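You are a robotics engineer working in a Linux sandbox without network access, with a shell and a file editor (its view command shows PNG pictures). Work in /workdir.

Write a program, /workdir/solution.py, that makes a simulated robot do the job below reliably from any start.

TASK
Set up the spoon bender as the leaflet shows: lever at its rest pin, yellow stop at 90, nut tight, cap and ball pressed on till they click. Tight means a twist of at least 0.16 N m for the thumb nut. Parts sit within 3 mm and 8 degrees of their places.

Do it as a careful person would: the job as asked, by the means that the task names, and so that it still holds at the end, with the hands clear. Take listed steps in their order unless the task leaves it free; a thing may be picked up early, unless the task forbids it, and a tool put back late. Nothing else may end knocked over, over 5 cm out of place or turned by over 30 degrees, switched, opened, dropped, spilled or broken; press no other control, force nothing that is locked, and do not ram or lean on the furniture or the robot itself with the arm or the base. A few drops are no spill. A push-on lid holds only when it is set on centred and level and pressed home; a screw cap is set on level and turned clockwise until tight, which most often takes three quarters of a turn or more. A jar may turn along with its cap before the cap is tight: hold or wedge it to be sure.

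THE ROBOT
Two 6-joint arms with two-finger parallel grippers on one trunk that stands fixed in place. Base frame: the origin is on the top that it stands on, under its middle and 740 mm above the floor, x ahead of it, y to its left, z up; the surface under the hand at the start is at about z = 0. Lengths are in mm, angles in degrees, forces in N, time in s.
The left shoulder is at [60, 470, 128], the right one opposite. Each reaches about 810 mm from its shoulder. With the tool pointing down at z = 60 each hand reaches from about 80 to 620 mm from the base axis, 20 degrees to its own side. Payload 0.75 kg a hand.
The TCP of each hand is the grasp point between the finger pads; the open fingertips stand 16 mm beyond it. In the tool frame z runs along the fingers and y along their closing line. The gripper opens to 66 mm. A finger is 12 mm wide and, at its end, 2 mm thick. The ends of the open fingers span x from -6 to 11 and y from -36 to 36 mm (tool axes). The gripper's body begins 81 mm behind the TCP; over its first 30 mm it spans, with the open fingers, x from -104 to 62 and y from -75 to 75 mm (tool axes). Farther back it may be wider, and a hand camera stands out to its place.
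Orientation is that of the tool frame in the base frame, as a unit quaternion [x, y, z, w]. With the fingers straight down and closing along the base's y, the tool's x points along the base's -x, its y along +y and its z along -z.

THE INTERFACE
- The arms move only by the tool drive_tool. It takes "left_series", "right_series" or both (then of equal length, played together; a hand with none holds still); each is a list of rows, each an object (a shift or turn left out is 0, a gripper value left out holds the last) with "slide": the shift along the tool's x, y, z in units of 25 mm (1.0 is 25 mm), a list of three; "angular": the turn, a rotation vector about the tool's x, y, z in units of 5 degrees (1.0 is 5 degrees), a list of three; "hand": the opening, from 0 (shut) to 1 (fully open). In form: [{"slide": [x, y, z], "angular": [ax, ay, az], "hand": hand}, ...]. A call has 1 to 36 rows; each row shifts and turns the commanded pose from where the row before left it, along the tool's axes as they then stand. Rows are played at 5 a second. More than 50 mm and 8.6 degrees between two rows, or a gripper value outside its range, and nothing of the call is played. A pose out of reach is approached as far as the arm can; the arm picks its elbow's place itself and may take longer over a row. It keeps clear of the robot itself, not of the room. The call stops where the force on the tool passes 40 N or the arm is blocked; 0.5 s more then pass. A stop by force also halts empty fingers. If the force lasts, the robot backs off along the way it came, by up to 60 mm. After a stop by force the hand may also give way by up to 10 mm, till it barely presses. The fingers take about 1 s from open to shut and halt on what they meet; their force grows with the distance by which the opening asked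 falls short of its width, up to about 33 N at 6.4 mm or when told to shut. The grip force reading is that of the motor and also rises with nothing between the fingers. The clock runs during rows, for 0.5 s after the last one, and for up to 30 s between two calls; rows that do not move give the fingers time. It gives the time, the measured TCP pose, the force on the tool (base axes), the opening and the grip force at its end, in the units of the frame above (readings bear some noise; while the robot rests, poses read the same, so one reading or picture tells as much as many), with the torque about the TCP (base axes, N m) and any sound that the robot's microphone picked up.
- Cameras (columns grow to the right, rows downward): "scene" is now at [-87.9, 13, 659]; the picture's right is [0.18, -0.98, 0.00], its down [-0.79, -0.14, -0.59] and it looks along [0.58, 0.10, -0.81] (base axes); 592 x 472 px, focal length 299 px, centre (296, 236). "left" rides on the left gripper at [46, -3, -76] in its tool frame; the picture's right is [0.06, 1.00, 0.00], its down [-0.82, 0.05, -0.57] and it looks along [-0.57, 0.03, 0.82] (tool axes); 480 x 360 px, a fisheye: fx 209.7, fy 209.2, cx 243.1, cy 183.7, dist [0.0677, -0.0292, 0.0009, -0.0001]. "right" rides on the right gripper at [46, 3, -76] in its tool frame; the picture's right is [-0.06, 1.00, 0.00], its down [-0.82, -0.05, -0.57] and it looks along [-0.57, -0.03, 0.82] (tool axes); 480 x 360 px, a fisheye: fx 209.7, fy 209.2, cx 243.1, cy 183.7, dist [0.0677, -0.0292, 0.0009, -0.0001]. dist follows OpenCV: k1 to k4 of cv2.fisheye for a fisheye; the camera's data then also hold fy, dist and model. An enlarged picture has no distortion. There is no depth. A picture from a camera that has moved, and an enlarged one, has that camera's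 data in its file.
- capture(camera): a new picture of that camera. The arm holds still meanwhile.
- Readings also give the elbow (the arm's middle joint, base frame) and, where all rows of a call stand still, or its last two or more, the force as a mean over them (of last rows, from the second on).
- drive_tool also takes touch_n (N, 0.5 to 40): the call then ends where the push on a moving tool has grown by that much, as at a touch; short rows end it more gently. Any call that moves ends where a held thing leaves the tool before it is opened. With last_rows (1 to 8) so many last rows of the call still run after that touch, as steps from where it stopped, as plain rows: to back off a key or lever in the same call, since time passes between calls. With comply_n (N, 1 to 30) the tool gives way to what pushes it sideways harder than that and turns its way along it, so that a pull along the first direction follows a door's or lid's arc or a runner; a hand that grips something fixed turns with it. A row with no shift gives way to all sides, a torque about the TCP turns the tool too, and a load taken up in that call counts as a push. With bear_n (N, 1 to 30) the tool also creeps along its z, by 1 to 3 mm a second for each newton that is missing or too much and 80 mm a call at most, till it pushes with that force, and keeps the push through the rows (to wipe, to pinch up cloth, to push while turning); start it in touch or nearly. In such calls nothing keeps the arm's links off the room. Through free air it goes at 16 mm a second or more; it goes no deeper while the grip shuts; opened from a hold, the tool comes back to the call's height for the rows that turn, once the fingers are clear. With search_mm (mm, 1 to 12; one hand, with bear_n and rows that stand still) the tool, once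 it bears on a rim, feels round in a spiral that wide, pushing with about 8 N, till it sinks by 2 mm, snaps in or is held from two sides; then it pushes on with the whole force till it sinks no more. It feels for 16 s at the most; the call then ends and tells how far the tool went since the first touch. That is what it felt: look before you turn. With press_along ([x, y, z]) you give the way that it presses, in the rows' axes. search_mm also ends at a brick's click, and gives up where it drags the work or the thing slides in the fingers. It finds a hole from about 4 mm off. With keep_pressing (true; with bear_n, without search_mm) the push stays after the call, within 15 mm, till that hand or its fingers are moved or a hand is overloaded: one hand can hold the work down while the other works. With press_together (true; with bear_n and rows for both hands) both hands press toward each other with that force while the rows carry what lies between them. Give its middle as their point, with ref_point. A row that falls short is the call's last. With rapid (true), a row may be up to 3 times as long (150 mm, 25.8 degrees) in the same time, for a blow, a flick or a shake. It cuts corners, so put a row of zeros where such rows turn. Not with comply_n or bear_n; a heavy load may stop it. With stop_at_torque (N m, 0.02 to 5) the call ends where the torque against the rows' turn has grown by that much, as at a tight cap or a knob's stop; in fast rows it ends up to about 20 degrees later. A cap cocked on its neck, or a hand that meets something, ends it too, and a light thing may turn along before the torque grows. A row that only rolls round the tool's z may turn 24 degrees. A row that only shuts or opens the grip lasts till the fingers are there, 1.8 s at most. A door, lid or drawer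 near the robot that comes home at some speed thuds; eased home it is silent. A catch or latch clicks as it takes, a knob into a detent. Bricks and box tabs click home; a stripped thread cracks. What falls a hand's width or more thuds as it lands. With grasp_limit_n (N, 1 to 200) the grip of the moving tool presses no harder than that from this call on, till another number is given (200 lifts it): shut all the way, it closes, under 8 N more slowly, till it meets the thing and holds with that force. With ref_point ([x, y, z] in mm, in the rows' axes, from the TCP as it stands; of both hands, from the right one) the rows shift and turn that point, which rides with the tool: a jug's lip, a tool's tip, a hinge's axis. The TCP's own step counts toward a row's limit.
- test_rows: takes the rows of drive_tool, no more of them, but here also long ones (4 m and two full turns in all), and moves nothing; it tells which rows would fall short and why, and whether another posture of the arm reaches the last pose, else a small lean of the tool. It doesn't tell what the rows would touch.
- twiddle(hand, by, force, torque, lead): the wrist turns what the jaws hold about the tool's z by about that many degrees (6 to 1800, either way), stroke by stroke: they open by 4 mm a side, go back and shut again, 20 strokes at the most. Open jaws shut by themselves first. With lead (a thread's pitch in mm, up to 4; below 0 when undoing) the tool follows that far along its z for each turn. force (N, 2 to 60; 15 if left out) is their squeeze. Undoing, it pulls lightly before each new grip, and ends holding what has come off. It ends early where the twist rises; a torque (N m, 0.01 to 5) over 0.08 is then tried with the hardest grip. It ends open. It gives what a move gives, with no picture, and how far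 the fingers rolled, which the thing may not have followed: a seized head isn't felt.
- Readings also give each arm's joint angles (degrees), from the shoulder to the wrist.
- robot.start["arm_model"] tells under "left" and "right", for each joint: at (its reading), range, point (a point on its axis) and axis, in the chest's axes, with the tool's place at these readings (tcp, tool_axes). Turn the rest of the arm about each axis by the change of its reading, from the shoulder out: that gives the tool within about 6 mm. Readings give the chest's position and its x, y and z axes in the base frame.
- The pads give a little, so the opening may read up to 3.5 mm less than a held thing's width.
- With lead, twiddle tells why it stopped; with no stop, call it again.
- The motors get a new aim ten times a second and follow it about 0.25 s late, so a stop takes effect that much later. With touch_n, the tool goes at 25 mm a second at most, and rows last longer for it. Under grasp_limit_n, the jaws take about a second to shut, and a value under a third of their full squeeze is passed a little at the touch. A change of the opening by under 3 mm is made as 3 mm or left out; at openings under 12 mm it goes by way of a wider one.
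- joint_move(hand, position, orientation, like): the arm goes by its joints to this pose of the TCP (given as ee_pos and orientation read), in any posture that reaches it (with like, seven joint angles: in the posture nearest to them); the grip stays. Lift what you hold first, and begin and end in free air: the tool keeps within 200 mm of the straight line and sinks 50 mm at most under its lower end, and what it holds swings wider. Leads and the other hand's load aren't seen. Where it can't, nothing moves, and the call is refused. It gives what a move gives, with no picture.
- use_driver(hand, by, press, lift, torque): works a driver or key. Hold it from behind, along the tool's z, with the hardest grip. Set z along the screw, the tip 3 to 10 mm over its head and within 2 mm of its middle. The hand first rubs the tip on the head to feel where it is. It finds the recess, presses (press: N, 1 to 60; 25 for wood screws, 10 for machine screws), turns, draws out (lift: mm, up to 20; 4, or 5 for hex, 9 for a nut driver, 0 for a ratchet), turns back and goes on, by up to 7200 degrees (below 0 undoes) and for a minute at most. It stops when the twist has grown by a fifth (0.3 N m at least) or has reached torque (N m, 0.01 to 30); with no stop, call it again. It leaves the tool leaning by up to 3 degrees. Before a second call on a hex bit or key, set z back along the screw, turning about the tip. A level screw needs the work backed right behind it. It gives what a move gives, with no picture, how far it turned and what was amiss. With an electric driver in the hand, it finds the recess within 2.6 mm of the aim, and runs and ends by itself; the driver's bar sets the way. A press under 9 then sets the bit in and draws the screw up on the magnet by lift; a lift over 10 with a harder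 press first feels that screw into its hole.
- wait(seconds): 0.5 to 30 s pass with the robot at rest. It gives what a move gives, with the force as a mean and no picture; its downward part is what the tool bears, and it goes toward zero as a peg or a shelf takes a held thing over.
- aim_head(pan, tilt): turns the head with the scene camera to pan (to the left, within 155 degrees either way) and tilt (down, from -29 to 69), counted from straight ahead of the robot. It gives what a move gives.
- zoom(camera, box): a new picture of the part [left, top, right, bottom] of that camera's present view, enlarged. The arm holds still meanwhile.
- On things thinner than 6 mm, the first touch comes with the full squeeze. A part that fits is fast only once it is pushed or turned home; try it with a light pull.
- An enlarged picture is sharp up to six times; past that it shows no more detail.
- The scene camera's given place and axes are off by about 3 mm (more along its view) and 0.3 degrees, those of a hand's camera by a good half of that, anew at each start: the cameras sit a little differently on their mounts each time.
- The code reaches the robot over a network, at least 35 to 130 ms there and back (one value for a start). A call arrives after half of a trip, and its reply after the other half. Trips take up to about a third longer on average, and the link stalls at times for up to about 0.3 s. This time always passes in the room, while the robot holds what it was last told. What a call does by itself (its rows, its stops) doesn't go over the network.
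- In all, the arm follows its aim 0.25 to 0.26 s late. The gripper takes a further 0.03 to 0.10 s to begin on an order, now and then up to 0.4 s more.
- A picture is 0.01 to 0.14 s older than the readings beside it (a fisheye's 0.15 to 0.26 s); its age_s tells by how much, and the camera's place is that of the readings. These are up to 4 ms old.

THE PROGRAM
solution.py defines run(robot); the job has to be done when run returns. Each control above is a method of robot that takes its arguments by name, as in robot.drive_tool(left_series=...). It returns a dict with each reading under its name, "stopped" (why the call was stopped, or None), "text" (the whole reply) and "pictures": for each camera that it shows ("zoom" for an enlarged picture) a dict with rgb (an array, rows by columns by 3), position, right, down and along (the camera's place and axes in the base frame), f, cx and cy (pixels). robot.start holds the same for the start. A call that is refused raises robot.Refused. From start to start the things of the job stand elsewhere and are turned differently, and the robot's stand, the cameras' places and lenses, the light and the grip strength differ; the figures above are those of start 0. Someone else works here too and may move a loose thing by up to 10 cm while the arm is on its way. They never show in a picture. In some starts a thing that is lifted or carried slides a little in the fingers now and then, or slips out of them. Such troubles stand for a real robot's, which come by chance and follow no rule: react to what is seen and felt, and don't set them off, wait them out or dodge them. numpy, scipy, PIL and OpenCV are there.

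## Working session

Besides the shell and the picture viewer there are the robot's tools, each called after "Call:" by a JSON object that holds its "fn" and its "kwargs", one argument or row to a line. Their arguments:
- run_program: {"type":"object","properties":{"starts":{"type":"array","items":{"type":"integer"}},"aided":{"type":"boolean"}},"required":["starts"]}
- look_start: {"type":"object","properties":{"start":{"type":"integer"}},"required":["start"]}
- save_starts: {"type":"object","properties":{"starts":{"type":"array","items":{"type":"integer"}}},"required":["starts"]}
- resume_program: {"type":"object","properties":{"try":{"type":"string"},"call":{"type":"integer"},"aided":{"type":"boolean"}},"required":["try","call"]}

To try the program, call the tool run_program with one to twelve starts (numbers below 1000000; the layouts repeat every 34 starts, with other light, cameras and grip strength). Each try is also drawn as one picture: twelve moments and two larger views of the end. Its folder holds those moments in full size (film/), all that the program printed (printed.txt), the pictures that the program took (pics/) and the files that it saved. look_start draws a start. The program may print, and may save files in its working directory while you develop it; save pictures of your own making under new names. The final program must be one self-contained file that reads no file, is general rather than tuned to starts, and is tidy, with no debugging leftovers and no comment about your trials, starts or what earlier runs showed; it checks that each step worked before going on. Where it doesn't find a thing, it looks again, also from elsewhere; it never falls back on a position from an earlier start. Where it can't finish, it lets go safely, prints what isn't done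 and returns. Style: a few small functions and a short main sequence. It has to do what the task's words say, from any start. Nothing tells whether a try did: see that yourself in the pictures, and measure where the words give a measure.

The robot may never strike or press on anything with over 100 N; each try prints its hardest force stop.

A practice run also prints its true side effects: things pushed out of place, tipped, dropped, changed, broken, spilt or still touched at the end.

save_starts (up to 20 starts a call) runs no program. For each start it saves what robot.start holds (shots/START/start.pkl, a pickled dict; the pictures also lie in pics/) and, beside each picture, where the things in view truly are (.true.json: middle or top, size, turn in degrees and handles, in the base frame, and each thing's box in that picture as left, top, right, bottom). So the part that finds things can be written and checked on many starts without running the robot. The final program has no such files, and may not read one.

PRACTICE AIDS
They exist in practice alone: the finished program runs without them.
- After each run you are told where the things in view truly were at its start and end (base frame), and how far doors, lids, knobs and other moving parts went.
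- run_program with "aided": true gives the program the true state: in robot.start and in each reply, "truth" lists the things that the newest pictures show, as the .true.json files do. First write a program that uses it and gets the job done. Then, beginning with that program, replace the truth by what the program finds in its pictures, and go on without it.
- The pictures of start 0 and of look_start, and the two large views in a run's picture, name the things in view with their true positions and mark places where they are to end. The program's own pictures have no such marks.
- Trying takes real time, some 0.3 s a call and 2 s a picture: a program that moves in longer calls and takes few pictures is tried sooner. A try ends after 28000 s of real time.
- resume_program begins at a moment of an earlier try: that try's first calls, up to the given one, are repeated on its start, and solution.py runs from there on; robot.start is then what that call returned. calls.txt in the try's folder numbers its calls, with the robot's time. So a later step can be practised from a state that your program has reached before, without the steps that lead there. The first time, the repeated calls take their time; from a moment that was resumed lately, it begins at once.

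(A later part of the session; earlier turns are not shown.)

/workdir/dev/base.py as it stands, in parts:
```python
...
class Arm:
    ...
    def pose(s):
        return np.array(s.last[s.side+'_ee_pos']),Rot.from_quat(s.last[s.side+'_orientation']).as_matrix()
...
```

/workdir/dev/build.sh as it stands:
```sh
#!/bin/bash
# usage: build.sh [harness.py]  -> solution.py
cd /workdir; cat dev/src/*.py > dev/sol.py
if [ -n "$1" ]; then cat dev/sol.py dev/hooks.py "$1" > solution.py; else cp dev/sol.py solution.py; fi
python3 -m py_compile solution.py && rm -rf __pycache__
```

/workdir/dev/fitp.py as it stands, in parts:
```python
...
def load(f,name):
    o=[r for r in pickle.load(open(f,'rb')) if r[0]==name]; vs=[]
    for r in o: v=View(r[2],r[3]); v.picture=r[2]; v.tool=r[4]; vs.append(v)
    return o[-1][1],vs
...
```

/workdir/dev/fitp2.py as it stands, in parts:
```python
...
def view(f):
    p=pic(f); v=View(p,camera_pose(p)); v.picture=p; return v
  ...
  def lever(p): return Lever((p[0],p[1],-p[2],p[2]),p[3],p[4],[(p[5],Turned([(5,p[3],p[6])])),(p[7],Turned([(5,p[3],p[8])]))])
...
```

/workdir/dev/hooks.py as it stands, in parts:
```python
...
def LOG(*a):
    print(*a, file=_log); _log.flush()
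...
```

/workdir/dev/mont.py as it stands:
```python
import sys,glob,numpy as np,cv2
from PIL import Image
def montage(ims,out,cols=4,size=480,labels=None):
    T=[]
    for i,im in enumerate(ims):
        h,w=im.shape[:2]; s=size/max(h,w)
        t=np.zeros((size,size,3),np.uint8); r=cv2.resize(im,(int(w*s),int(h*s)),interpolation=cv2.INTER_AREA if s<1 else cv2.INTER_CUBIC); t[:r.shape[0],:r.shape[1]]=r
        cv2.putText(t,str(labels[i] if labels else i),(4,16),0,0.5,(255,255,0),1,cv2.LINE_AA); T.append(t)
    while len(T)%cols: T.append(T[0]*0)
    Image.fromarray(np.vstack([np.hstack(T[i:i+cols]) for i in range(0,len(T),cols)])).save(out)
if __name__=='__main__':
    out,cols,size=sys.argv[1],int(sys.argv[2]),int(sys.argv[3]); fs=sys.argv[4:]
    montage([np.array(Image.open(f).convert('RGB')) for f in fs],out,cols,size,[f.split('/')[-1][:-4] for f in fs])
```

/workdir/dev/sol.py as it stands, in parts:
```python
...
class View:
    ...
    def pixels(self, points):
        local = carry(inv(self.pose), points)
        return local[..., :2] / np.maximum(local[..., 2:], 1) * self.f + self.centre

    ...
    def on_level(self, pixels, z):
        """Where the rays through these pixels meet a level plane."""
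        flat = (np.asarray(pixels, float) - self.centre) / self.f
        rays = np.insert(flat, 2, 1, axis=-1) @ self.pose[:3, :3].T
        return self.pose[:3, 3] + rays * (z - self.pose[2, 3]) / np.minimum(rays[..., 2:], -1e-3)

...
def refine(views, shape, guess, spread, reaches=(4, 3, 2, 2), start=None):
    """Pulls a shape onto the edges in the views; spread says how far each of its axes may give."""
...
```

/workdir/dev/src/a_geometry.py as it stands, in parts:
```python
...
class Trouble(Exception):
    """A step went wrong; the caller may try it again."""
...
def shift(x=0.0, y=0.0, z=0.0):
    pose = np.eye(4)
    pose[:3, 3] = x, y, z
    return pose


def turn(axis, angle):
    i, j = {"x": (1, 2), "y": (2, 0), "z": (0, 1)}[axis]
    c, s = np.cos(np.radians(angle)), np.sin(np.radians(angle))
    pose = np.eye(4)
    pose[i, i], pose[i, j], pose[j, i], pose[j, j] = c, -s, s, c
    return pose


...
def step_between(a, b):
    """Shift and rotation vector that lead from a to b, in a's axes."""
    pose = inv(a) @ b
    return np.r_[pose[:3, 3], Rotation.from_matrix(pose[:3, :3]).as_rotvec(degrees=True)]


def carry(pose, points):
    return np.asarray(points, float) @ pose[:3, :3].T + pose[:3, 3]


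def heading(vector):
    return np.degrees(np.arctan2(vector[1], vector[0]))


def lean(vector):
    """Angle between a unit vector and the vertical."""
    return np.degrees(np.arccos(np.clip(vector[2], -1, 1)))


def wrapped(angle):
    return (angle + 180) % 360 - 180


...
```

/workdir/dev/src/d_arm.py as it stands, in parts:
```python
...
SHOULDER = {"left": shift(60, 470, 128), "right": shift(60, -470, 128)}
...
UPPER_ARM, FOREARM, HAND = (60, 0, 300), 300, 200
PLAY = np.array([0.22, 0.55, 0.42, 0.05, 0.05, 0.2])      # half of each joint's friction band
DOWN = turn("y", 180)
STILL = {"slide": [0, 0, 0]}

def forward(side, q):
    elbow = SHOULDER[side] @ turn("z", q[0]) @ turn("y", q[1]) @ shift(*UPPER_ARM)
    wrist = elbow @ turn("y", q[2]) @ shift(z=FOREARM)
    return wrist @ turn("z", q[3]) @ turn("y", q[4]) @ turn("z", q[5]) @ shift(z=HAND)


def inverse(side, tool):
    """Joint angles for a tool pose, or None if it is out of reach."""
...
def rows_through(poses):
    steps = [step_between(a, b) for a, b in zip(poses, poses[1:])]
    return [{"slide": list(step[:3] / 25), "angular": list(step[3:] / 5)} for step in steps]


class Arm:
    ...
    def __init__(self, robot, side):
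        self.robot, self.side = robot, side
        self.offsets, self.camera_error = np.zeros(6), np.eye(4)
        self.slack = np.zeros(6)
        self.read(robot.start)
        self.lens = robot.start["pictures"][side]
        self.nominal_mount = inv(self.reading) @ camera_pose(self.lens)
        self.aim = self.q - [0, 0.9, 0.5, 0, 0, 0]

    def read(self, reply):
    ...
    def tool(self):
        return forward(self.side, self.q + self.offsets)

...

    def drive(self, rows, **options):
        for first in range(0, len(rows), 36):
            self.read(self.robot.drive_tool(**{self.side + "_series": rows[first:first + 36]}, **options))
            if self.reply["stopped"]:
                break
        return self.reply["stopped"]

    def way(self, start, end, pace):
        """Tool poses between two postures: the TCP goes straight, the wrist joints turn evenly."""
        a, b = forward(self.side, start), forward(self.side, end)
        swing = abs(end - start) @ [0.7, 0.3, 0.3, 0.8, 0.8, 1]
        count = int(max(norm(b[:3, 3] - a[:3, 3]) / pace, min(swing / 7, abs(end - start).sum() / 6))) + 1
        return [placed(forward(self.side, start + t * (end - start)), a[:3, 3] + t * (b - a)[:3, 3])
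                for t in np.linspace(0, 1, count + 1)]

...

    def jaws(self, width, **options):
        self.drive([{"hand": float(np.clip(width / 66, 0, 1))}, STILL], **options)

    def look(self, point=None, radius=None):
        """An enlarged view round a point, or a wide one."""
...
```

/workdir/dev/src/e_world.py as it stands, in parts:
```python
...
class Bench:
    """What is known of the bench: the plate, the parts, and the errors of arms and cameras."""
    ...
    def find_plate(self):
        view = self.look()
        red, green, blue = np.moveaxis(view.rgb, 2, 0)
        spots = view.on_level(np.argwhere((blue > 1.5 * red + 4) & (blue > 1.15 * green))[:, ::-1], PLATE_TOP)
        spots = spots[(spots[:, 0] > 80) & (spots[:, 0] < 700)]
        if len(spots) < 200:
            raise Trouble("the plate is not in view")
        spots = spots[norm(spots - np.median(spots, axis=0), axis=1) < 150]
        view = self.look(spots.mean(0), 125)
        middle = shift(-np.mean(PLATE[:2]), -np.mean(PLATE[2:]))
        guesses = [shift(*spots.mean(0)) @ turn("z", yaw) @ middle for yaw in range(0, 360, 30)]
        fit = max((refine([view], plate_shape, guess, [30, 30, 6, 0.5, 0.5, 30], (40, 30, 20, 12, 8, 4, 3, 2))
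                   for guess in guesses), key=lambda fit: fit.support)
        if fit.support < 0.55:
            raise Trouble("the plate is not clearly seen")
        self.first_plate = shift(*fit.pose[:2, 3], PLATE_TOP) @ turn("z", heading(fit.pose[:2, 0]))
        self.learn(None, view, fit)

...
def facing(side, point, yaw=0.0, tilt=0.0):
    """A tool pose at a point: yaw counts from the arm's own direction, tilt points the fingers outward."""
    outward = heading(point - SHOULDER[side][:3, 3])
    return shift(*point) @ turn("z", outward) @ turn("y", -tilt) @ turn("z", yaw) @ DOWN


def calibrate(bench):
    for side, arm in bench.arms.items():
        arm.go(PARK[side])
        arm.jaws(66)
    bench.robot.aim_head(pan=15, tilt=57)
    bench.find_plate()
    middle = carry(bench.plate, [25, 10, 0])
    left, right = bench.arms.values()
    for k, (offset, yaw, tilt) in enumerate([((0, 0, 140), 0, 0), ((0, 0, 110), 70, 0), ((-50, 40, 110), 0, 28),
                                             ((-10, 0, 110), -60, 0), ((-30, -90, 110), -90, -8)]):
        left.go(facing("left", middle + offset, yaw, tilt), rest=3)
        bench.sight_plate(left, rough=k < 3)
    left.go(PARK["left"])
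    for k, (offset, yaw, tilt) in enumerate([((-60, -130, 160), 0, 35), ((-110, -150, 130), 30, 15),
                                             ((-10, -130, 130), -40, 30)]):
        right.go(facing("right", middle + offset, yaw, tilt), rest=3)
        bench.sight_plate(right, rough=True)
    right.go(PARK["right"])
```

View /workdir/view/m.png

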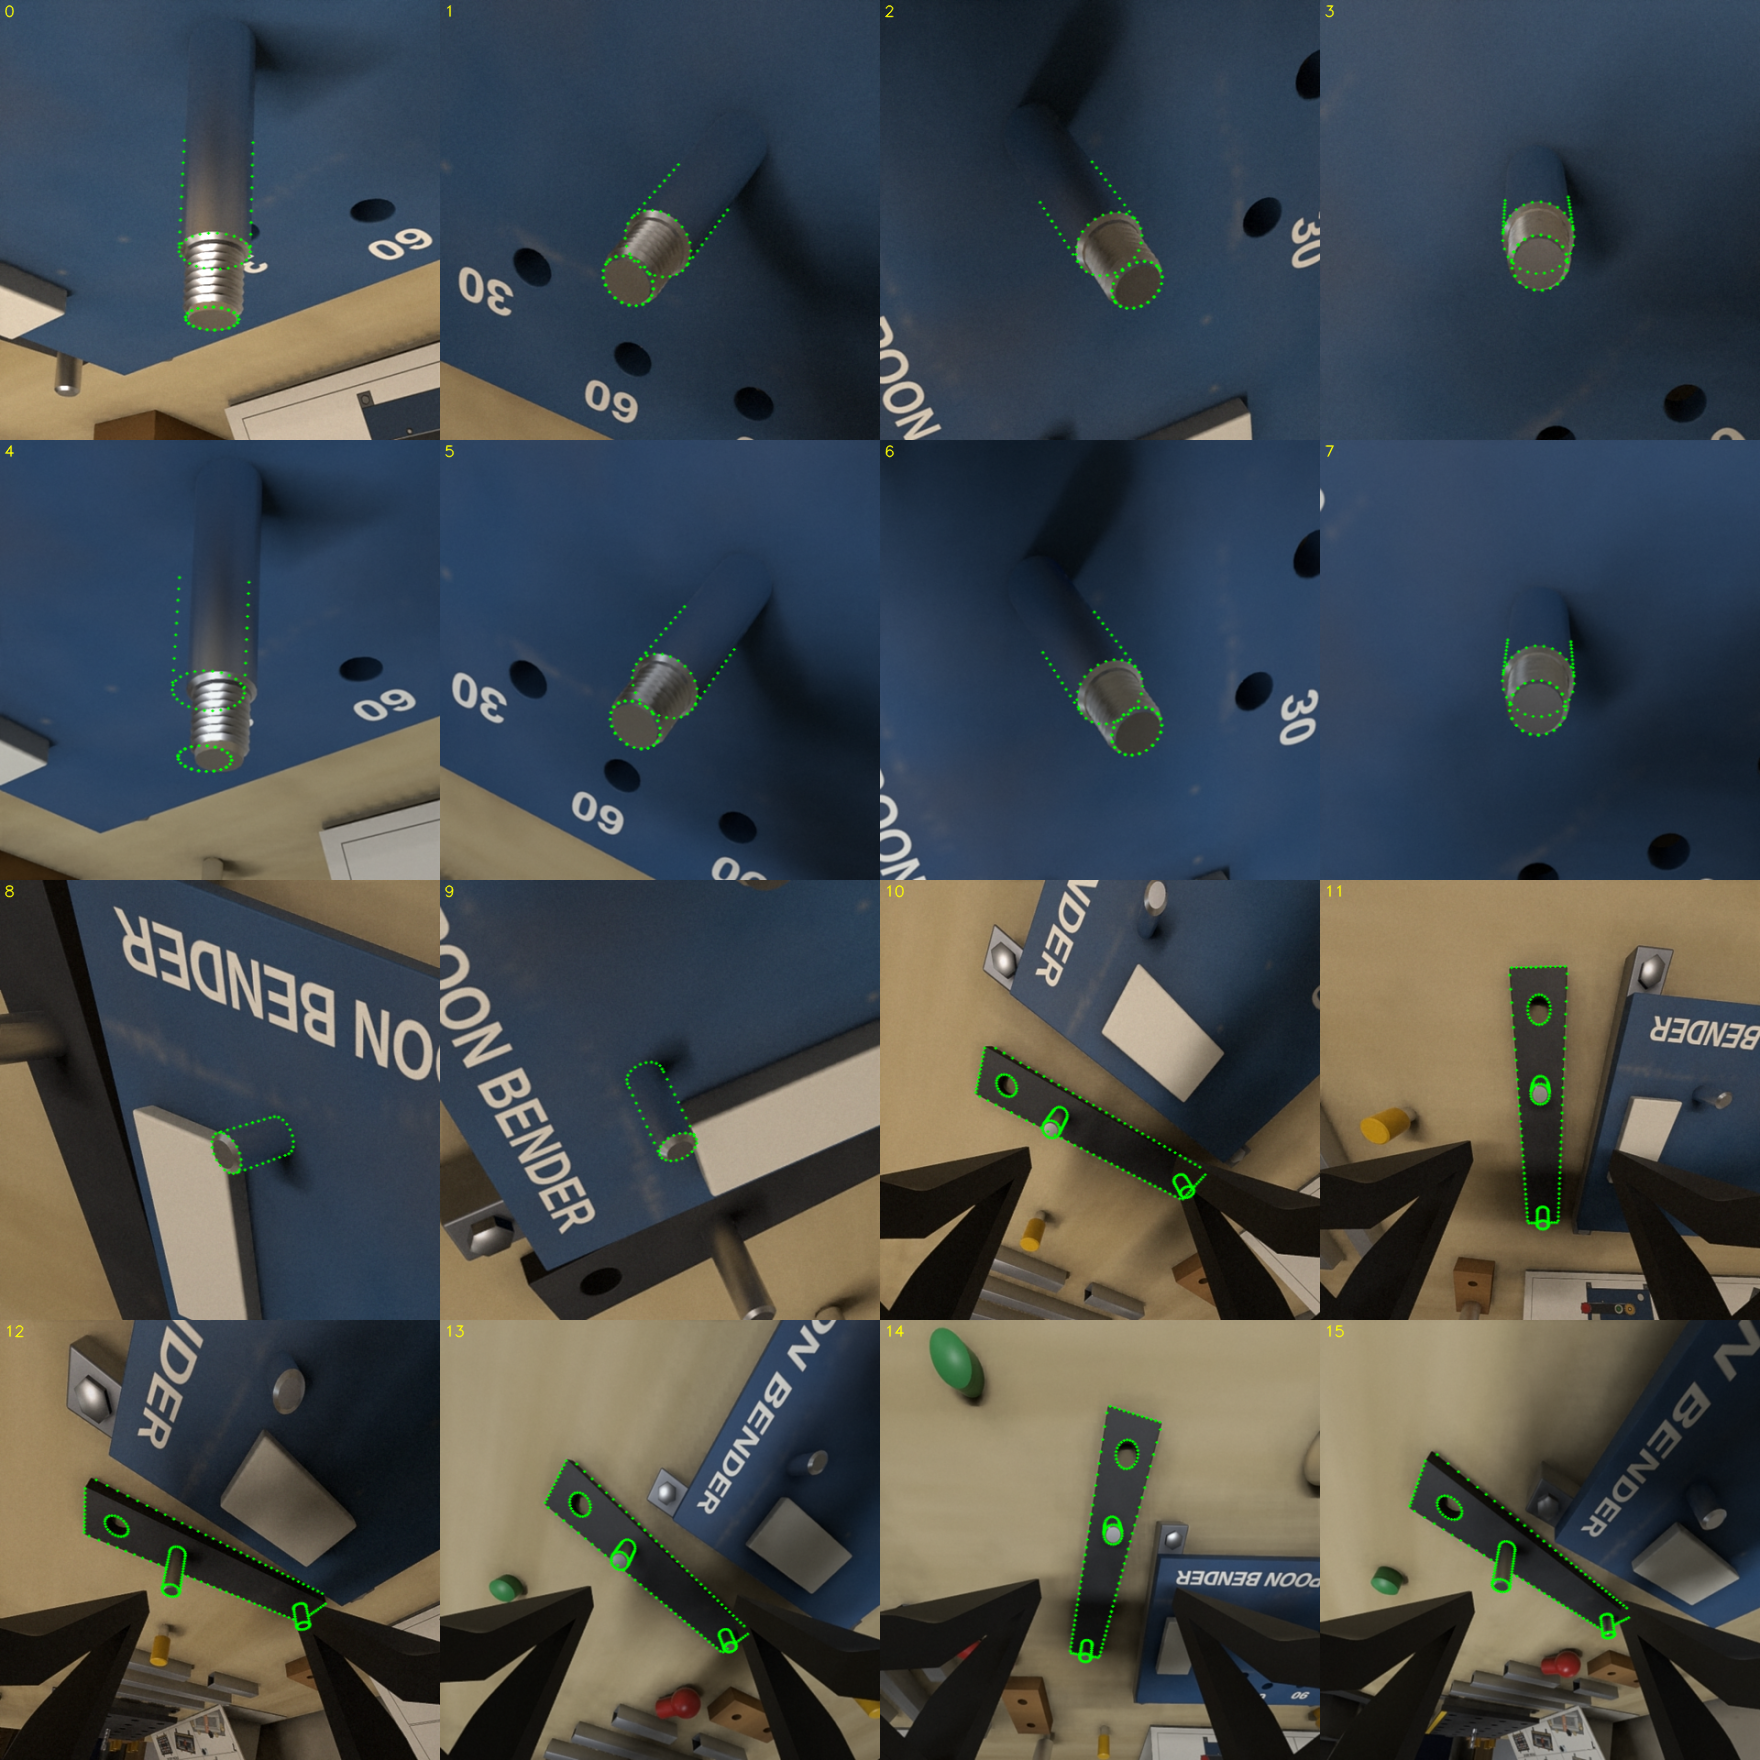

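```bash
cd /workdir && cat > dev/room.py <<'EOF'
from fitp2 import *
v=view('runs/009_start1/pics/004_scene.png')
print('wall',v.on_level([[1495-1184,284],[1720-1184,269],[1240-1184,303]],0))
print('torch foot',v.on_level([[1267-1184,403],[1454-1184,387]],0),'top',v.on_level([[1242-1184,279],[1446-1184,266]],265))
ims=[]
for s in range(20):
    v=view(f'shots/{s}/pics/000_scene.png')
    X,Y=np.meshgrid(np.arange(750,-150,-3.),np.arange(800,-400,-3.),indexing='ij')
    px=v.pixels(np.stack([X,Y,0*X],-1)).astype(np.float32)
    im=cv2.remap(v.picture['rgb'],px[...,0],px[...,1],cv2.INTER_LINEAR)
    im=np.clip(im*1.3,0,255).astype(np.uint8)
    for y in (600,650,700): im[::4,int((800-y)/3)]=(255,0,255)
    ims.append(im)
    th={}
    for c in ('scene','left','right'):
        for t in json.load(open(f'shots/{s}/pics/000_{c}.true.json'))['things']: th[(t['name'],tuple(t['centre']))]=t
    print(s,' '.join('%s(%d,%d,%d)'%(t['name'].replace(' ','')[-9:],*t['centre'][:2],t['yaw']) for t in th.values() if ('rack' in t['name'] or 'tube' in t['name']) and t['centre'][1]>-215))
montage(ims,'view/m.png',5,400)
EOF
python3 dev/room.py
```

```text
wall [[ -52.7   637.74    0.  ]
 [ 739.39  635.26    0.  ]
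 [-845.24  632.42    0.  ]]
torch foot [[-617.8   339.3     0.  ]
 [-191.59  335.69    0.  ]] top [[-606.25  479.96  265.  ]
 [-190.35  479.97  265.  ]]
0 shorttube(360,-170,0) tstoprack(453,-111,-92) shorttube(480,-170,0)
1 shorttube(360,-170,0)
2 
3 shorttube(360,-170,0)
4 
5 tstoprack(298,-130,-119)
6 tstoprack(457,-140,-78)
7 
8 
9 tstoprack(369,-146,-81)
10 shorttube(360,-170,0)
11 tstoprack(376,-144,-106)
12 tstoprack(458,-143,-88)
13 tstoprack(410,-140,-90)
14 shorttube(477,-194,-24)
15 tstoprack(410,-140,-90)
16 
17 shorttube(360,-170,0)
18 
19 tstoprack(410,-140,-90)
```

View /workdir/view/m.png

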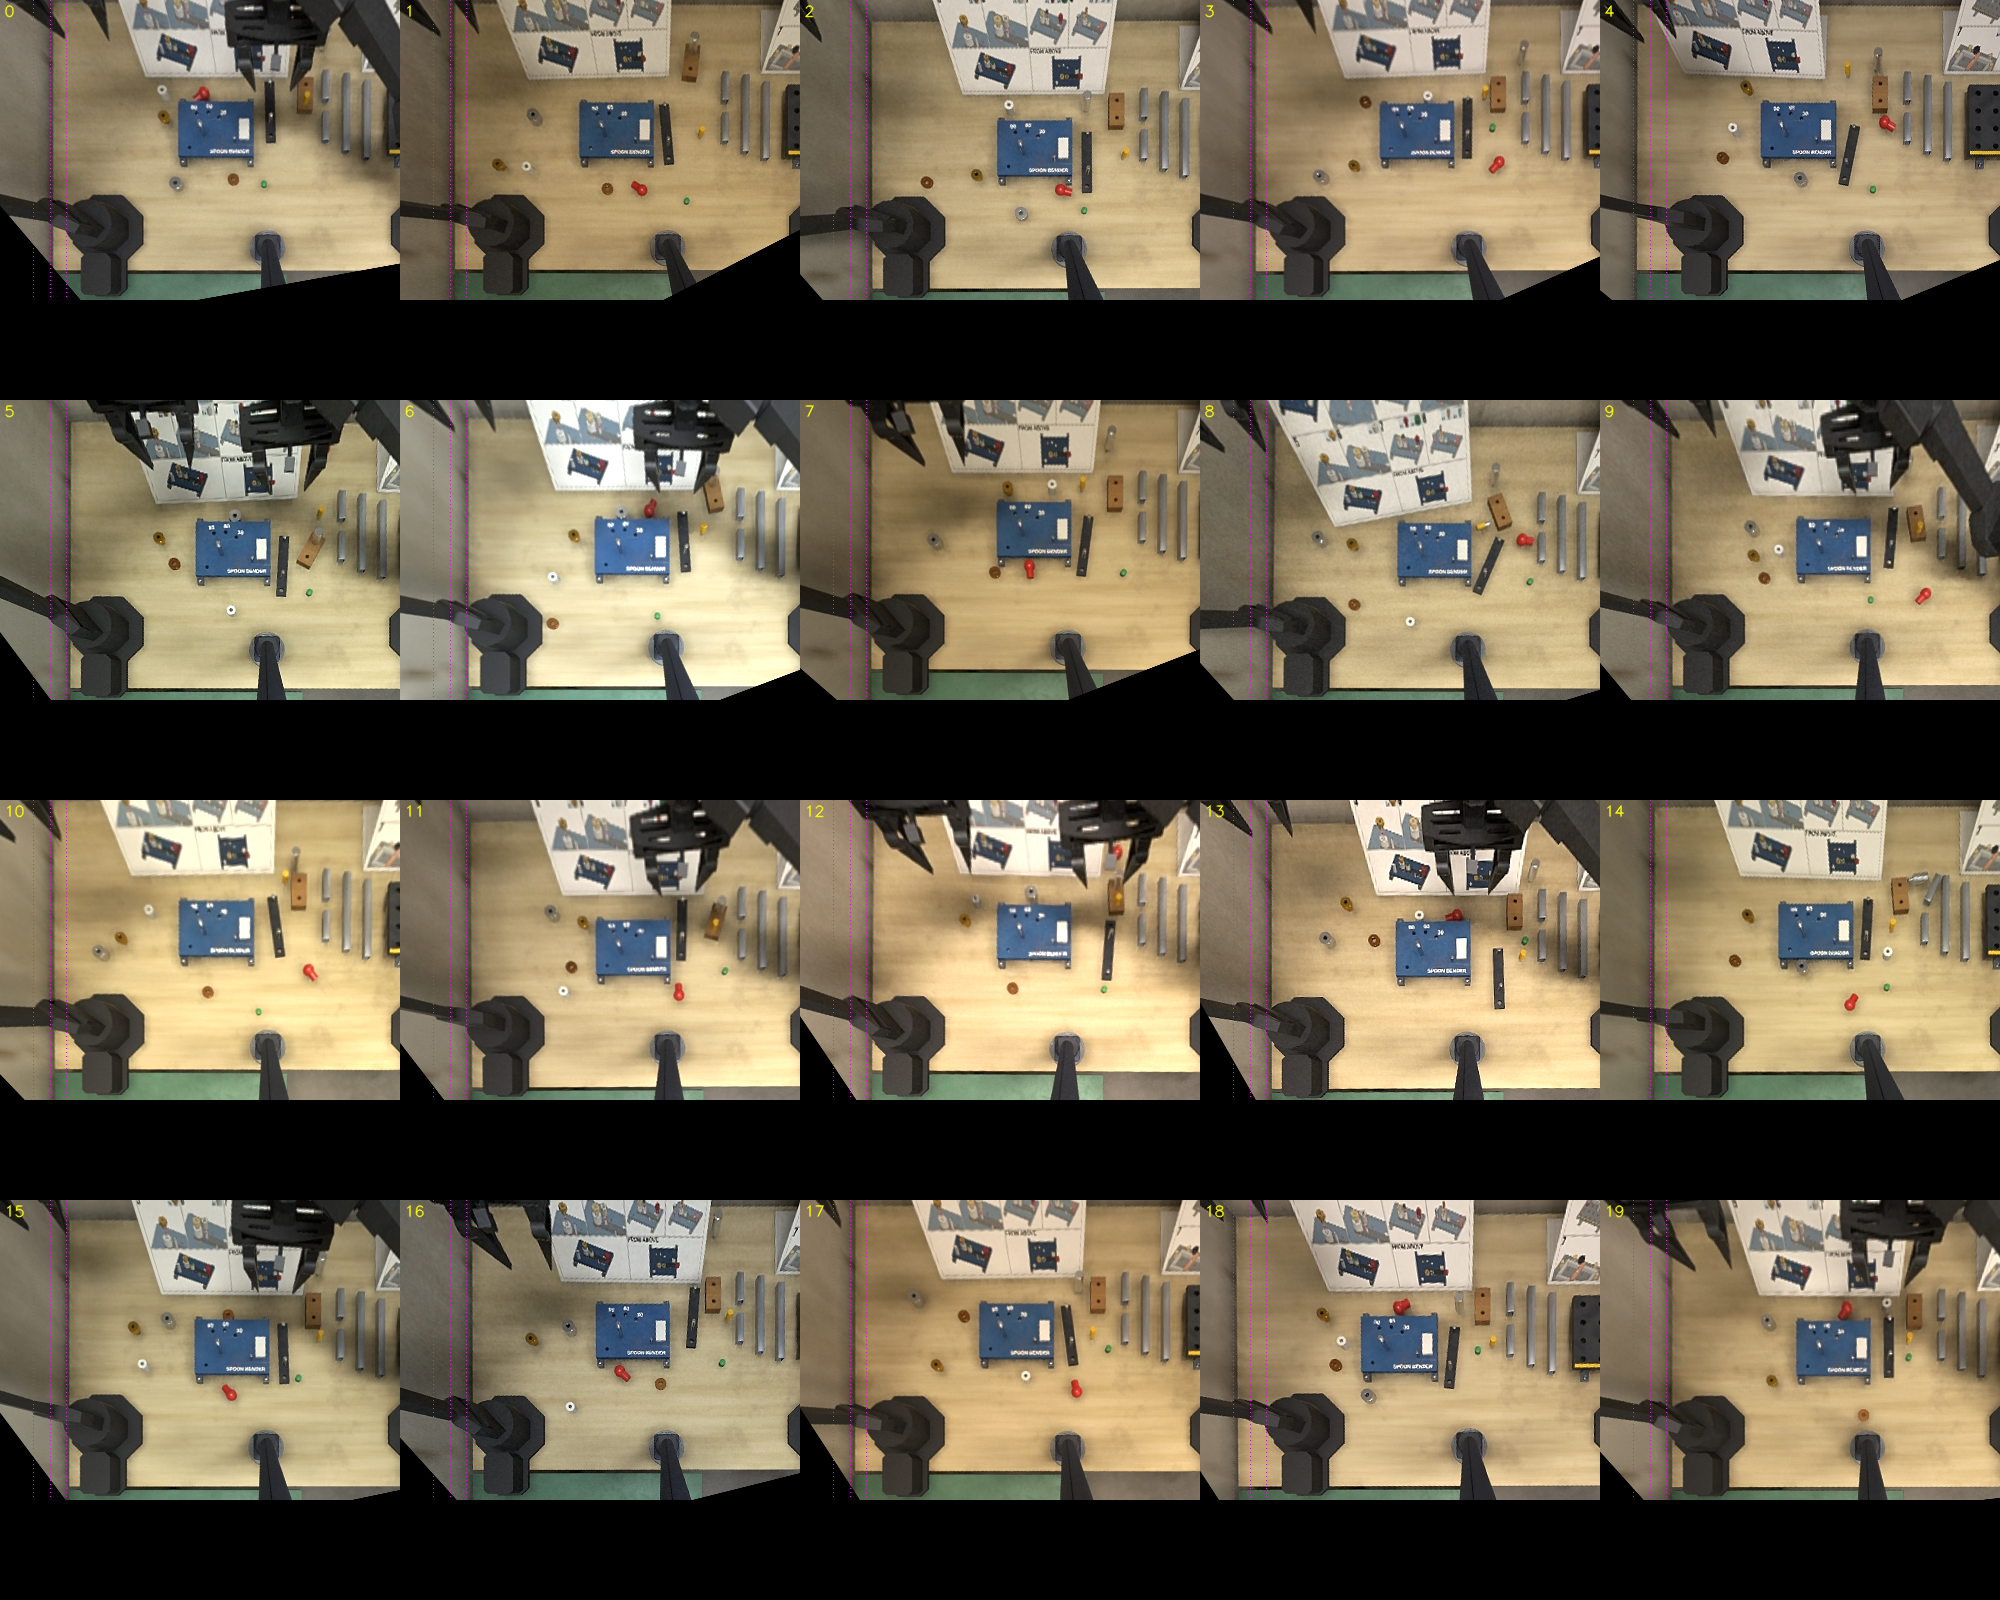

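```bash
cd /workdir && cat > dev/src/b_shapes.py <<'EOF'
# ---------------------------------------------------------------- shapes
# Called with the place of an eye, a shape gives its visible edges: points, tangents and cues.

ANY, BLUE, LIGHT = range(3)          # an edge is any change, or a rise in blueness or lightness


def segment(a, b, count):
    a, b = np.array(a, float), np.array(b, float)
    points = a + (np.arange(count)[:, None] + 0.5) / count * (b - a)
    return points, np.tile((b - a) / norm(b - a), (count, 1))


def circle(radius, z, count, centre=(0, 0)):
    angle = -np.arange(count) * 2 * np.pi / count
    c, s = np.cos(angle), np.sin(angle)
    return np.c_[centre[0] + radius * c, centre[1] + radius * s, 0 * c + z], np.c_[s, -c, 0 * c]


def joined(pieces, cue=ANY):
    points, tangents = (np.vstack(column) for column in zip(*pieces))
    return points, tangents, np.full(len(points), cue)


def unhidden(solid, edges, eye):
    rays = eye - edges[0]
    steps = np.geomspace(0.7, 60, 12)[:, None, None] * rays / norm(rays, axis=1, keepdims=True)
    free = solid.distance(edges[0] + steps).min(0) > -0.05
    return [column[free] for column in edges]


class Box:
    def __init__(self, low, high):
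        self.low, self.high = np.array(low, float), np.array(high, float)

    def distance(self, points):
        gaps = np.maximum(self.low - points, points - self.high)
        return norm(np.maximum(gaps, 0), axis=-1) + np.minimum(gaps.max(-1), 0)

    def rim(self, eye, pitch):
        """Its outline, counter-clockwise: the foot of the sides that face the eye, else their top."""
        (x0, y0, foot), (x1, y1, top) = self.low, self.high
        corners = [(x0, y0), (x1, y0), (x1, y1), (x0, y1)]
        heights = np.where([eye[1] < y0, eye[0] > x1, eye[1] > y1, eye[0] < x0], foot, top)
        return [segment((*a, z), (*b, z), int(norm(np.subtract(a, b)) / pitch) + 6)
                for a, b, z in zip(corners, corners[1:] + corners[:1], heights)]

    def filled(self, pitch):
        axes = [np.linspace(a, b, int((b - a) / pitch) + 2) for a, b in zip(self.low, self.high)]
        return np.array(np.meshgrid(*axes)).reshape(3, -1).T


class Turned:
    """Stacked cylinders (radius, foot, top), perhaps with a bore (radius, mouths) and a ball (radius, z)."""

    def __init__(self, cylinders, bore=(0,), ball=(0, 0)):
        self.cylinders, self.bore, self.ball = cylinders, bore, ball

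    def distance(self, points):
        rho, z = norm(points[..., :2], axis=-1), points[..., 2]
        gaps = [np.maximum(rho - r, np.maximum(foot - z, z - top)) for r, foot, top in self.cylinders]
        return np.min(gaps + [np.hypot(rho, z - self.ball[1]) - self.ball[0]], axis=0)

    def __call__(self, eye):
        edges, (bore, *mouths) = [], self.bore
        for r, foot, top in self.cylinders:
            edges += [circle(r, z, int(3 * r) + 8) for z in (foot, top)]
            aside = np.arccos(min(r / norm(eye[:2]), 1))
            for angle in np.radians(heading(eye)) + np.array([-aside, aside]):
                x, y = r * np.cos(angle), r * np.sin(angle)
                edges.append(segment((x, y, foot), (x, y, top), int((top - foot) / 2.5) + 1))
        edges += [circle(bore, z, 20) for z in mouths]
        if self.ball[0]:
            sine = self.ball[0] / norm(eye - [0, 0, self.ball[1]])
            frame = shift(z=self.ball[1]) @ pointing(eye - [0, 0, self.ball[1]])
            points, tangents = circle(self.ball[0] * np.sqrt(1 - sine ** 2), self.ball[0] * sine, 50)
            edges.append((carry(frame, points), tangents @ frame[:3, :3].T))
        return unhidden(self, joined(edges), eye)


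class Lever:
    """A bar with its hole at the origin, and the pins for the roller and the ball on its x axis."""
    bar = Box((-17, -15, 0), (160, 15, 10))
    pins = {37.5: Turned([(5, 10, 43)]), 145: Turned([(5, 10, 29)])}

    def distance(self, points):
        gaps = [pin.distance(points - [x, 0, 0]) for x, pin in self.pins.items()]
        return np.min(gaps + [self.bar.distance(points)], axis=0)

    def __call__(self, eye):
        edges = [circle(6.35, 10, 24)] + self.bar.rim(eye, 6)
        for x, pin in self.pins.items():
            points, tangents, _ = pin(eye - [x, 0, 0])
            edges.append((points + [x, 0, 0], tangents))
        return unhidden(self, joined(edges), eye)


# The plate's frame: origin at the foot of the post, x along the resting lever.
PLATE_TOP = 30.0
PLATE, PAD = Box((-75, -60, 0), (140, 95, 0)), Box((102, -16, 0), (128, 40, 8))
HOLES = {"90": (-22.2, 61.1), "60": (11.3, 64.0), "30": (41.8, 49.8), "lone": (-42, -36)}
PLATE_SOLIDS = [Box((-75, -60, -30), (140, 95, 0)), PAD, Box((-6, -6, 0), (6, 6, 55)),
                Box((84, -24.5, 0), (92, -16.5, 22))]


def plate_shape(eye):
    edges = PLATE.rim(eye, 4) + [(points, -tangents) for points, tangents in PAD.rim(eye, 8)]
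    holes = [circle(5.2, 0, 20, centre) for centre in HOLES.values()]
    return [np.concatenate(pair) for pair in zip(joined(edges, BLUE), joined(holes, LIGHT))]


# A grip: the point between the pads, the width there, and the turns about the part's z that suit it.
Grip = namedtuple("Grip", "point width spins", defaults=[range(0, 360, 15)])
# A part sits at `seat` on the plate or the lever, `depth` below where it first meets its pin or hole.
Part = namedtuple("Part", "shape height grips on seat depth")
PARTS = {
    "spacer ring": Part(Turned([(16.9, 0, 8)], (6.35, 0, 8)), 8, [Grip((0, 0, 8), 34)],
                        "plate", shift(), 55),
    "bending lever": Part(Lever(), 44, [Grip((66, 0, 8), 30, (0, 180)), Grip((37.5, 0, 26), 10)],
                          "plate", shift(z=8) @ turn("z", -0.7), 47),
    "forming die": Part(Turned([(18, 0.3, 23.7)], (6.35, 0.3, 23.7)), 24, [Grip((0, 0, 13), 36)],
                        "plate", shift(z=18), 37),
    "thumb nut": Part(Turned([(8.7, 0, 14), (15.6, 14, 23.8)], (5.3, 0, 23.8)), 24, [Grip((0, 0, 19), 31)],
                      "plate", shift(z=42), 13),
    "roller": Part(Turned([(13, 0.3, 23.7)], (5.3, 0.3, 23.7)), 24, [Grip((0, 0, 13), 26)],
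                   "bending lever", shift(37.5, 0, 10), 34),
    "push cap": Part(Turned([(9, 0, 13)], (5.3, 0)), 16, [Grip((0, 0, 9), 18)],
                     "bending lever", shift(37.5, 0, 34), 10),
    "ball handle": Part(Turned([(11, 0, 21)], (5.3, 0), (16.5, 33.5)), 50, [Grip((0, 0, 33.5), 33)],
                        "bending lever", shift(145, 0, 10), 20),
    "angle stop": Part(Turned([(5, 0.6, 16), (7.9, 16, 41)]), 42, [Grip((0, 0, 31), 16)],
                       "plate", shift(*HOLES["90"], -16), 16),
    "tall stop": Part(Turned([(5, 0.6, 16), (12, 16, 57)]), 58, [Grip((0, 0, 41), 24)],
                      "plate", shift(*HOLES["lone"], -16), 16),
}


EOF
python3 - <<'EOF'
import re
p='/workdir/dev/src/a_geometry.py'; s=open(p).read()
s=s.replace('''def wrapped(angle):
    return (angle + 180) % 360 - 180
''','''def pointing(axis):
    """The orientation with its z along an axis and its y level."""
    return turn("z", heading(axis)) @ turn("y", lean(axis / norm(axis)))
''')
open(p,'w').write(s)
p='/workdir/dev/src/d_arm.py'; s=open(p).read()
a=s.index('    def way(self'); b=s.index('    def jaws(')
s=s[:a]+'''    def swing(self, *postures, pace=30):
        """Goes through true postures, all joints turning evenly; the command keeps its lead."""
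        aims = [self.aim] + [q - self.offsets + self.aim - self.q for q in postures]
        poses = [forward(self.side, self.aim)]
        for a, b in zip(aims, aims[1:]):
            probe = [forward(self.side, q) for q in np.linspace(a, b, 7)]
            steps = np.array([step_between(*pair) for pair in zip(probe, probe[1:])]) * 6
            count = int(max(norm(steps[:, :3], axis=1).max() / pace, norm(steps[:, 3:], axis=1).max() / 7)) + 1
            poses += [forward(self.side, q) for q in np.linspace(a, b, count + 1)[1:]]
        if self.drive(rows_through(poses) + [STILL], aims[-1]):
            raise Trouble("the arm met something: " + self.reply["stopped"])

    def go(self, tool, pace=20):
        q = inverse(self.side, tool)
        if q is None:
            raise Trouble("a pose is out of reach")
        self.swing(q, pace=pace)

    def slide(self, way, pace=6, **options):
        """A straight shift; tells why it was stopped, if it was."""
        aim, count = forward(self.side, self.aim), int(norm(way) / pace) + 1
        rows = [{"slide": list(aim[:3, :3].T @ way / count / 25)}] * count
        return self.drive(rows + [STILL], inverse(self.side, shift(*way) @ aim), **options)

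    def approach(self, tool, point=(0, 0, 0)):
        """Brings a point of the tool down on its place so that no joint turns back through its friction."""
        goal = carry(tool, point)
        aside = turn("z", heading(goal - SHOULDER[self.side][:3, 3]))[:3, 1]
        for off, height in ((5, 22), (2.5, 14)):
            self.go(shift(*(off * aside + height * UP)) @ tool)
        for off, height in ((0.5, 8), (0, 4), (0, 0)):
            if self.slide(goal + off * aside + height * UP - carry(self.tool, point)):
                raise Trouble("the arm met something: " + self.reply["stopped"])

'''+s[b:]
s=s.replace('''    def drive(self, rows, **options):
        for first in range(0, len(rows), 36):
            self.read(self.robot.drive_tool(**{self.side + "_series": rows[first:first + 36]}, **options))
            if self.reply["stopped"]:
                break
        return self.reply["stopped"]
''','''    def drive(self, rows, aim, **options):
        """Plays rows that lead to the commanded posture `aim`; tells why they were stopped, if they were."""
        for first in range(0, len(rows), 36):
            self.read(self.robot.drive_tool(**{self.side + "_series": rows[first:first + 36]}, **options))
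            if self.reply["stopped"]:
                break
        self.aim = self.q - SAG if self.reply["stopped"] or aim is None else aim
        return self.reply["stopped"]
''')
s=s.replace('STILL], **options)\n\n    def look','STILL], self.aim, **options)\n\n    def look')
s=s.replace("PLAY = np.array([0.22, 0.55, 0.42, 0.05, 0.05, 0.2])      # half of each joint's friction band\n","SAG = np.array([0, 0.9, 0.5, 0, 0, 0])       # how far the joints rest from their command\n")
s=s.replace("        self.slack = np.zeros(6)\n","").replace("self.q - [0, 0.9, 0.5, 0, 0, 0]","self.q - SAG")
s=s.replace('DOWN = turn("y", 180)\n','UP, DOWN = np.array([0, 0, 1.0]), turn("y", 180)\n')
open(p,'w').write(s)
p='/workdir/dev/src/e_world.py'; s=open(p).read()
s=s.replace("middle = shift(-np.mean(PLATE[:2]), -np.mean(PLATE[2:]))","middle = shift(*-(PLATE.low + PLATE.high) / 2)").replace(", rest=3)",")")
open(p,'w').write(s)
EOF
grep -n "rest=\|PLAY\|wrapped" dev/src/*.py
cat > dev/p5.py <<'EOF'
def run(robot):
    b=Bench(robot); sp=b.sight_plate
    def sight(arm,rough=False):
        s=sp(arm,rough); LOG(arm.side,'%.2f'%s,b.errors[:12] if arm.side=='left' else b.errors[12:24],b.errors[24:]); return s
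    b.sight_plate=sight
    calibrate(b); LOG(b.plate[:3,3],heading(b.plate[:2,0]))
    L,R=b.arms.values(); rng=np.random.default_rng(0)
    for k in range(10):
        p=carry(b.plate,[rng.uniform(-50,150),rng.uniform(-40,60),rng.uniform(70,100)])
        T=facing('left',p,rng.uniform(-90,90),rng.choice([0,0,15]))
        L.go(shift(z=50)@T,30); L.approach(T); m=L.tool[:3,3]-p; o=step_between(L.tool,T)[3:]
        v=L.look(); f=refine([v],plate_shape,b.plate,[3]*3+[1]*3,(12,8,4,3,2))
        e=carry(f.pose@inv(b.plate),p-[0,0,20])-(p-[0,0,20])
        L.slide(-10*UP); m2=L.tool[:3,3]-p
        LOG('miss',m,o,'after -10',m2,'plate err',e,'%.2f'%f.support,step_between(b.plate,f.pose)[3:])
    # touch tests on the plate with shut fingers
    L.jaws(0); LOG('shut',L.width)
    for k,opt in enumerate(({},{'touch_n':4},{'touch_n':8})):
        T=facing('left',carry(b.plate,[50,-30+20*k,16+6]),0,0); L.go(shift(z=70)@T); L.approach(T)
        for i in range(5):
            s=L.slide(-4*UP,**opt); LOG(opt,'tip z',L.tool[2,3]-46,L.tool[:2,3]-T[:2,3],L.reply['left_ft_force'],s)
            if s: LOG(L.reply['text']); break
        L.slide(0*UP); LOG('rest',L.tool[2,3]-46,L.reply['left_ft_force'])
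        for i in range(4): L.slide(5*UP); LOG('up',L.tool[2,3]-46,L.tool[:2,3]-T[:2,3],L.reply['left_ft_force'])
        L.slide(50*UP)
    L.jaws(66); L.go(facing('left',np.array([250,100,230]),50,0))
    b.look(carry(L.tool,[0,0,-70]),130)
    L.go(facing('left',np.array([250,100,230]),-50,0)); b.look(carry(L.tool,[0,0,-70]),130)
EOF
dev/build.sh dev/p5.py
```

```text
(no output)
```

Call:
{"fn": "run_program", "kwargs": {
  "starts": [1],
  "aided": true
}}

```text
start 1: the program ran to its end; ended at 214 s after 158 calls; force stops 0; side effects: none; picture: runs/010_start1/film.png
truly, at the start (base frame, mm): spacer ring middle [182.0, 179.0, 4.0], turned 57.0 degrees; bending lever middle [344.0, 2.0, 22.0], turned 5.0 degrees; forming die middle [389.0, 391.0, 12.0], turned -175.0 degrees; roller middle [239.0, 410.0, 12.0], turned 82.0 degrees; tall stop middle [577.0, -72.0, 33.0], turned -97.0 degrees; angle stop middle [338.0, -98.0, 21.0], turned 88.0 degrees; thumb nut middle [245.0, 494.0, 12.0], turned 178.0 degrees; push cap middle [145.0, -58.0, 8.0], turned 172.0 degrees; ball handle middle [179.0, 81.0, 15.0], turned 116.0 degrees; leaflet middle [624.0, -490.0, 133.0], turned -90.0 degrees; long tube middle [380.0, -290.0, 10.0], turned 0.0 degrees; clamp bar middle [370.0, -690.0, 6.0], turned -90.0 degrees; long tube middle [400.0, -230.0, 10.0], turned 0.0 degrees; locating stop middle [442.0, -757.0, 29.0], turned -90.0 degrees; locating stop middle [498.0, -757.0, 29.0], turned -90.0 degrees; short tube middle [360.0, -170.0, 10.0], turned 0.0 degrees
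truly, at the end (base frame, mm): spacer ring middle [182.0, 179.0, 4.0], turned 57.0 degrees; bending lever middle [344.0, 2.0, 22.0], turned 5.0 degrees; forming die middle [389.0, 391.0, 12.0], turned -175.0 degrees; roller middle [239.0, 410.0, 12.0], turned 82.0 degrees; tall stop middle [577.0, -72.0, 33.0], turned -97.0 degrees; angle stop middle [338.0, -98.0, 21.0], turned 88.0 degrees; thumb nut middle [245.0, 494.0, 12.0], turned 178.0 degrees; push cap middle [145.0, -58.0, 8.0], turned 172.0 degrees; ball handle middle [179.0, 81.0, 15.0], turned 116.0 degrees; long tube middle [380.0, -290.0, 10.0], turned 0.0 degrees; long tube middle [400.0, -230.0, 10.0], turned 0.0 degrees; short tube middle [360.0, -170.0, 10.0], turned 0.0 degrees; leaflet middle [624.0, -490.0, 133.0], turned -90.0 degrees; clamp bar middle [370.0, -690.0, 6.0], turned -90.0 degrees; leaflet middle [609.0, 208.0, 133.0], turned -88.0 degrees; short tube middle [480.0, -170.0, 10.0], turned 0.0 degrees
```

```bash
cd /workdir && d=$(ls -d runs/* | tail -1); cut -c1-420 $d/log.txt; python3 dev/mont.py view/m.png 2 700 $(ls $d/pics/*zoom.png | tail -2)
```

```text
left 0.92 [-0.21 -0.12 -0.18 -0.2  -0.57 -3.28 -0.12  0.05 -0.07 -0.    0.01 -0.01] [-0.26 -0.95 -2.71 -0.01  0.03 -0.01  0.36 -0.82 -0.02]
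left 0.88 [-0.19 -0.21 -0.14 -0.23 -0.44 -3.2  -0.1   0.23 -0.04 -0.02  0.01 -0.01] [-0.54 -0.8  -2.87 -0.02  0.   -0.03 -0.18 -1.31  0.01]
left 0.68 [ 0.07 -0.25  0.03 -0.78 -0.45 -2.94 -0.16 -0.32 -1.02 -0.16  0.11  0.07] [-0.57  0.21 -4.03 -0.07 -0.04 -0.1  -0.22 -3.48  0.09]
left 0.91 [-0.08 -0.31  0.1  -0.74 -0.5  -3.17 -0.5   0.58 -0.32 -0.05  0.12  0.08] [-0.02  0.38 -4.27 -0.08 -0.01 -0.11  0.73 -3.57  0.1 ]
left 0.89 [-0.12 -0.17 -0.01 -0.72 -0.52 -3.21 -0.35  0.76 -0.6  -0.05  0.11  0.07] [ 0.2   0.29 -4.18 -0.07  0.01 -0.1   1.14 -3.24  0.09]
right 0.72 [-0.17 -0.35 -0.03  1.15 -0.18  1.12 -0.04 -0.05 -0.36 -0.02  0.    0.01] [ 0.22 -0.21 -3.62 -0.05 -0.03 -0.17  0.39 -2.47  0.18]
right 0.58 [-0.1  -0.2   0.04  1.57 -0.55  0.77 -2.07  0.57 -1.24  0.02 -0.18 -0.07] [ 0.49 -0.19 -3.65 -0.05 -0.04 -0.22  0.51 -2.49  0.25]
right 0.73 [-0.16 -0.29 -0.37  1.77  0.    0.37 -3.92 -0.06 -0.85  0.17 -0.05  0.07] [ 1.09 -0.61 -3.22 -0.02 -0.1  -0.39  0.09 -1.85  0.47]
[325.21 179.16  30.  ] -89.61835404600959
miss [-0.43 -0.71  0.64] [-0.34 -0.01 -0.04] after -10 [-0.99 -0.4  -9.76] plate err [ 0.17 -0.17  0.35] 0.85 [-0.   -0.05 -0.04]
miss [1.85 0.66 0.78] [-0.08  0.9   0.28] after -10 [ 0.38  0.35 -9.62] plate err [-0.01 -0.39  0.5 ] 0.91 [-0.46 -0.02 -0.05]
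miss [-0.82 -0.54  1.76] [ 0.07  0.09 -0.04] after -10 [-1.66 -0.08 -7.32] plate err [-0.8   0.07  0.39] 0.55 [-0.27 -0.23 -0.06]
miss [0.22 0.35 1.56] [-0.32  1.22 -0.06] after -10 [-0.52  0.12 -7.85] plate err [0.03 0.5  0.47] 0.88 [-0.33  0.01 -0.  ]
miss [-1.05  0.04 -0.07] [ 0.93  0.41 -0.31] after -10 [-1.12 -0.48 -9.96] plate err [ 1.08 -0.22 -0.21] 0.83 [-0.28 -0.11 -0.02]
miss [-0.3   0.09 -0.09] [ 0.24 -0.01  0.04] after -10 [-0.15 -0.21 -8.09] plate err [ 0.44 -0.33  0.17] 0.84 [-0.62 -0.28 -0.07]
miss [0.86 0.29 0.76] [ 0.05 -0.13 -0.06] after -10 [-0.08  0.36 -8.76] plate err [-0.22 -0.41  0.13] 0.87 [-0.56  0.02  0.01]
miss [-0.   -0.98  0.06] [ 0.42  1.05 -0.13] after -10 [ -0.29  -0.79 -10.06] plate err [ 0.82 -0.56 -0.25] 0.76 [-0.01 -0.07  0.06]
miss [ 0.56  0.52 -0.76] [0.12 0.61 0.12] after -10 [ 0.39  0.93 -9.87] plate err [ 0.69 -0.63  0.01] 0.82 [-0.28 -0.2   0.03]
miss [-0.7   0.01  0.21] [0.06 0.47 0.08] after -10 [-0.38 -1.   -9.9 ] plate err [ 0.88 -0.17 -0.06] 0.86 [-0.32 -0.12 -0.03]
shut 0.0
{} tip z 2.381404748828288 [ 0.06 -0.32] [0.8, -1.0, 1.5] None
{} tip z 2.172494680029331 [ 0.05 -0.3 ] [-0.1, 1.0, 13.0] None
{} tip z 2.1718492083954004 [ 0.02 -0.32] [-1.7, 3.8, 16.9] None
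{} tip z 2.213226454431691 [-0.06 -0.33] [-2.8, 5.5, 23.2] None
{} tip z 2.1918927031923374 [-0.07 -0.32] [-3.9, 7.9, 28.8] None
rest 2.224971726745423 [-4.0, 7.6, 29.2]
up 2.229602231665666 [-0.07 -0.31] [-5.1, 8.9, 19.8]
up 2.2251876299296214 [-0.06 -0.21] [-2.5, 4.4, 11.5]
up 2.202144529275813 [-0.08 -0.18] [-1.8, 2.7, 3.3]
up 2.1193158024725847 [-2.66  2.85] [-0.8, 0.7, -0.8]
{'touch_n': 4} tip z 2.106317690471343 [ 0.42 -0.03] [-1.0, 2.3, -0.6] stopped in row 2 (left hand): the force on the tool changed by as much as was asked; the commanded pose now lies on the row's line, as far along as the tool got
time_s: 178.8
left_ee_pos: [315.5, 131.6, 47.0]
left_orientation: [0.479, 0.878, 0.008, 0.001]
left_ft_force: [-1.0, 2.3, -0.6]
left_ft_torque: [-0.07, -0.04, -0.01]
left_gripper_width: 0.0
left_grip_force: 22.8
left_joint angles: [53.4, 20.4, 0.0, 97.8, -1.0, 62.1, -3.5]
left_elbow: [156.0, 340.8, 388.1]
right_ee_pos: [292.7, -426.3, 258.5]
right_orientation: [0.006, 1.0, -0.017, 0.001]
right_ft_force: [1.1, 0.2, 0.0]
right_ft_torque: [0.01, -0.02, -0.02]
right_gripper_width: 65.9
right_grip_force: 0.1
right_joint angles: [12.2, -22.7, 0.0, 106.8, -1.9, 96.1, 12.7]
right_elbow: [1.1, -483.1, 427.9]
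left joints allow a turn about the tool's z of: [170.0, -170.0]
chest position: [0.0, -0.1, 127.9]
chest axes: [[1.0, 0.0, 0.0], [0.0, 1.0, 0.0], [0.0, 0.0, 1.0]]
head pan, tilt: [15.0, 56.9]
stopped in row 2 (left hand): the force on the tool changed by as much as was asked; the commanded pose now lies on the row's line, as far along as the tool got
rest 2.1075029171473716 [-0.9, 1.5, 0.5]
up 2.5765482609821504 [-1.19  1.48] [-0.4, 0.4, -1.8]
up 3.1721506666051766 [-1.81  2.65] [-0.5, 0.2, -3.1]
up 8.138136004953822 [-1.71  2.95] [-0.6, 0.9, -2.8]
up 13.441212680152688 [-1.54  2.75] [-1.0, 0.2, -2.7]
{'touch_n': 8} tip z 1.644344171786173 [-1.25 -0.45] [2.4, -0.2, 6.0] None
{'touch_n': 8} tip z 1.6502338266755032 [-1.25 -0.46] [0.7, 2.1, 14.7] None
{'touch_n': 8} tip z 1.6358695676771617 [-1.25 -0.45] [-1.6, 3.0, 16.2] None
{'touch_n': 8} tip z 1.6694282403100829 [-1.34 -0.45] [-3.5, 5.0, 21.7] None
{'touch_n': 8} tip z 1.663052829663144 [-1.33 -0.37] [-4.9, 7.0, 27.7] None
rest 1.6753870278757859 [-4.9, 7.0, 28.6]
up 1.769657362456968 [-1.35 -0.34] [-3.1, 6.2, 19.4]
up 1.769657362456968 [-1.35 -0.34] [-2.2, 4.2, 11.6]
up 1.7630165976770513 [-1.25 -0.35] [-0.7, 3.1, 4.5]
up 2.0992945890559156 [-2.66  1.13] [-1.4, 3.8, 0.6]
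```

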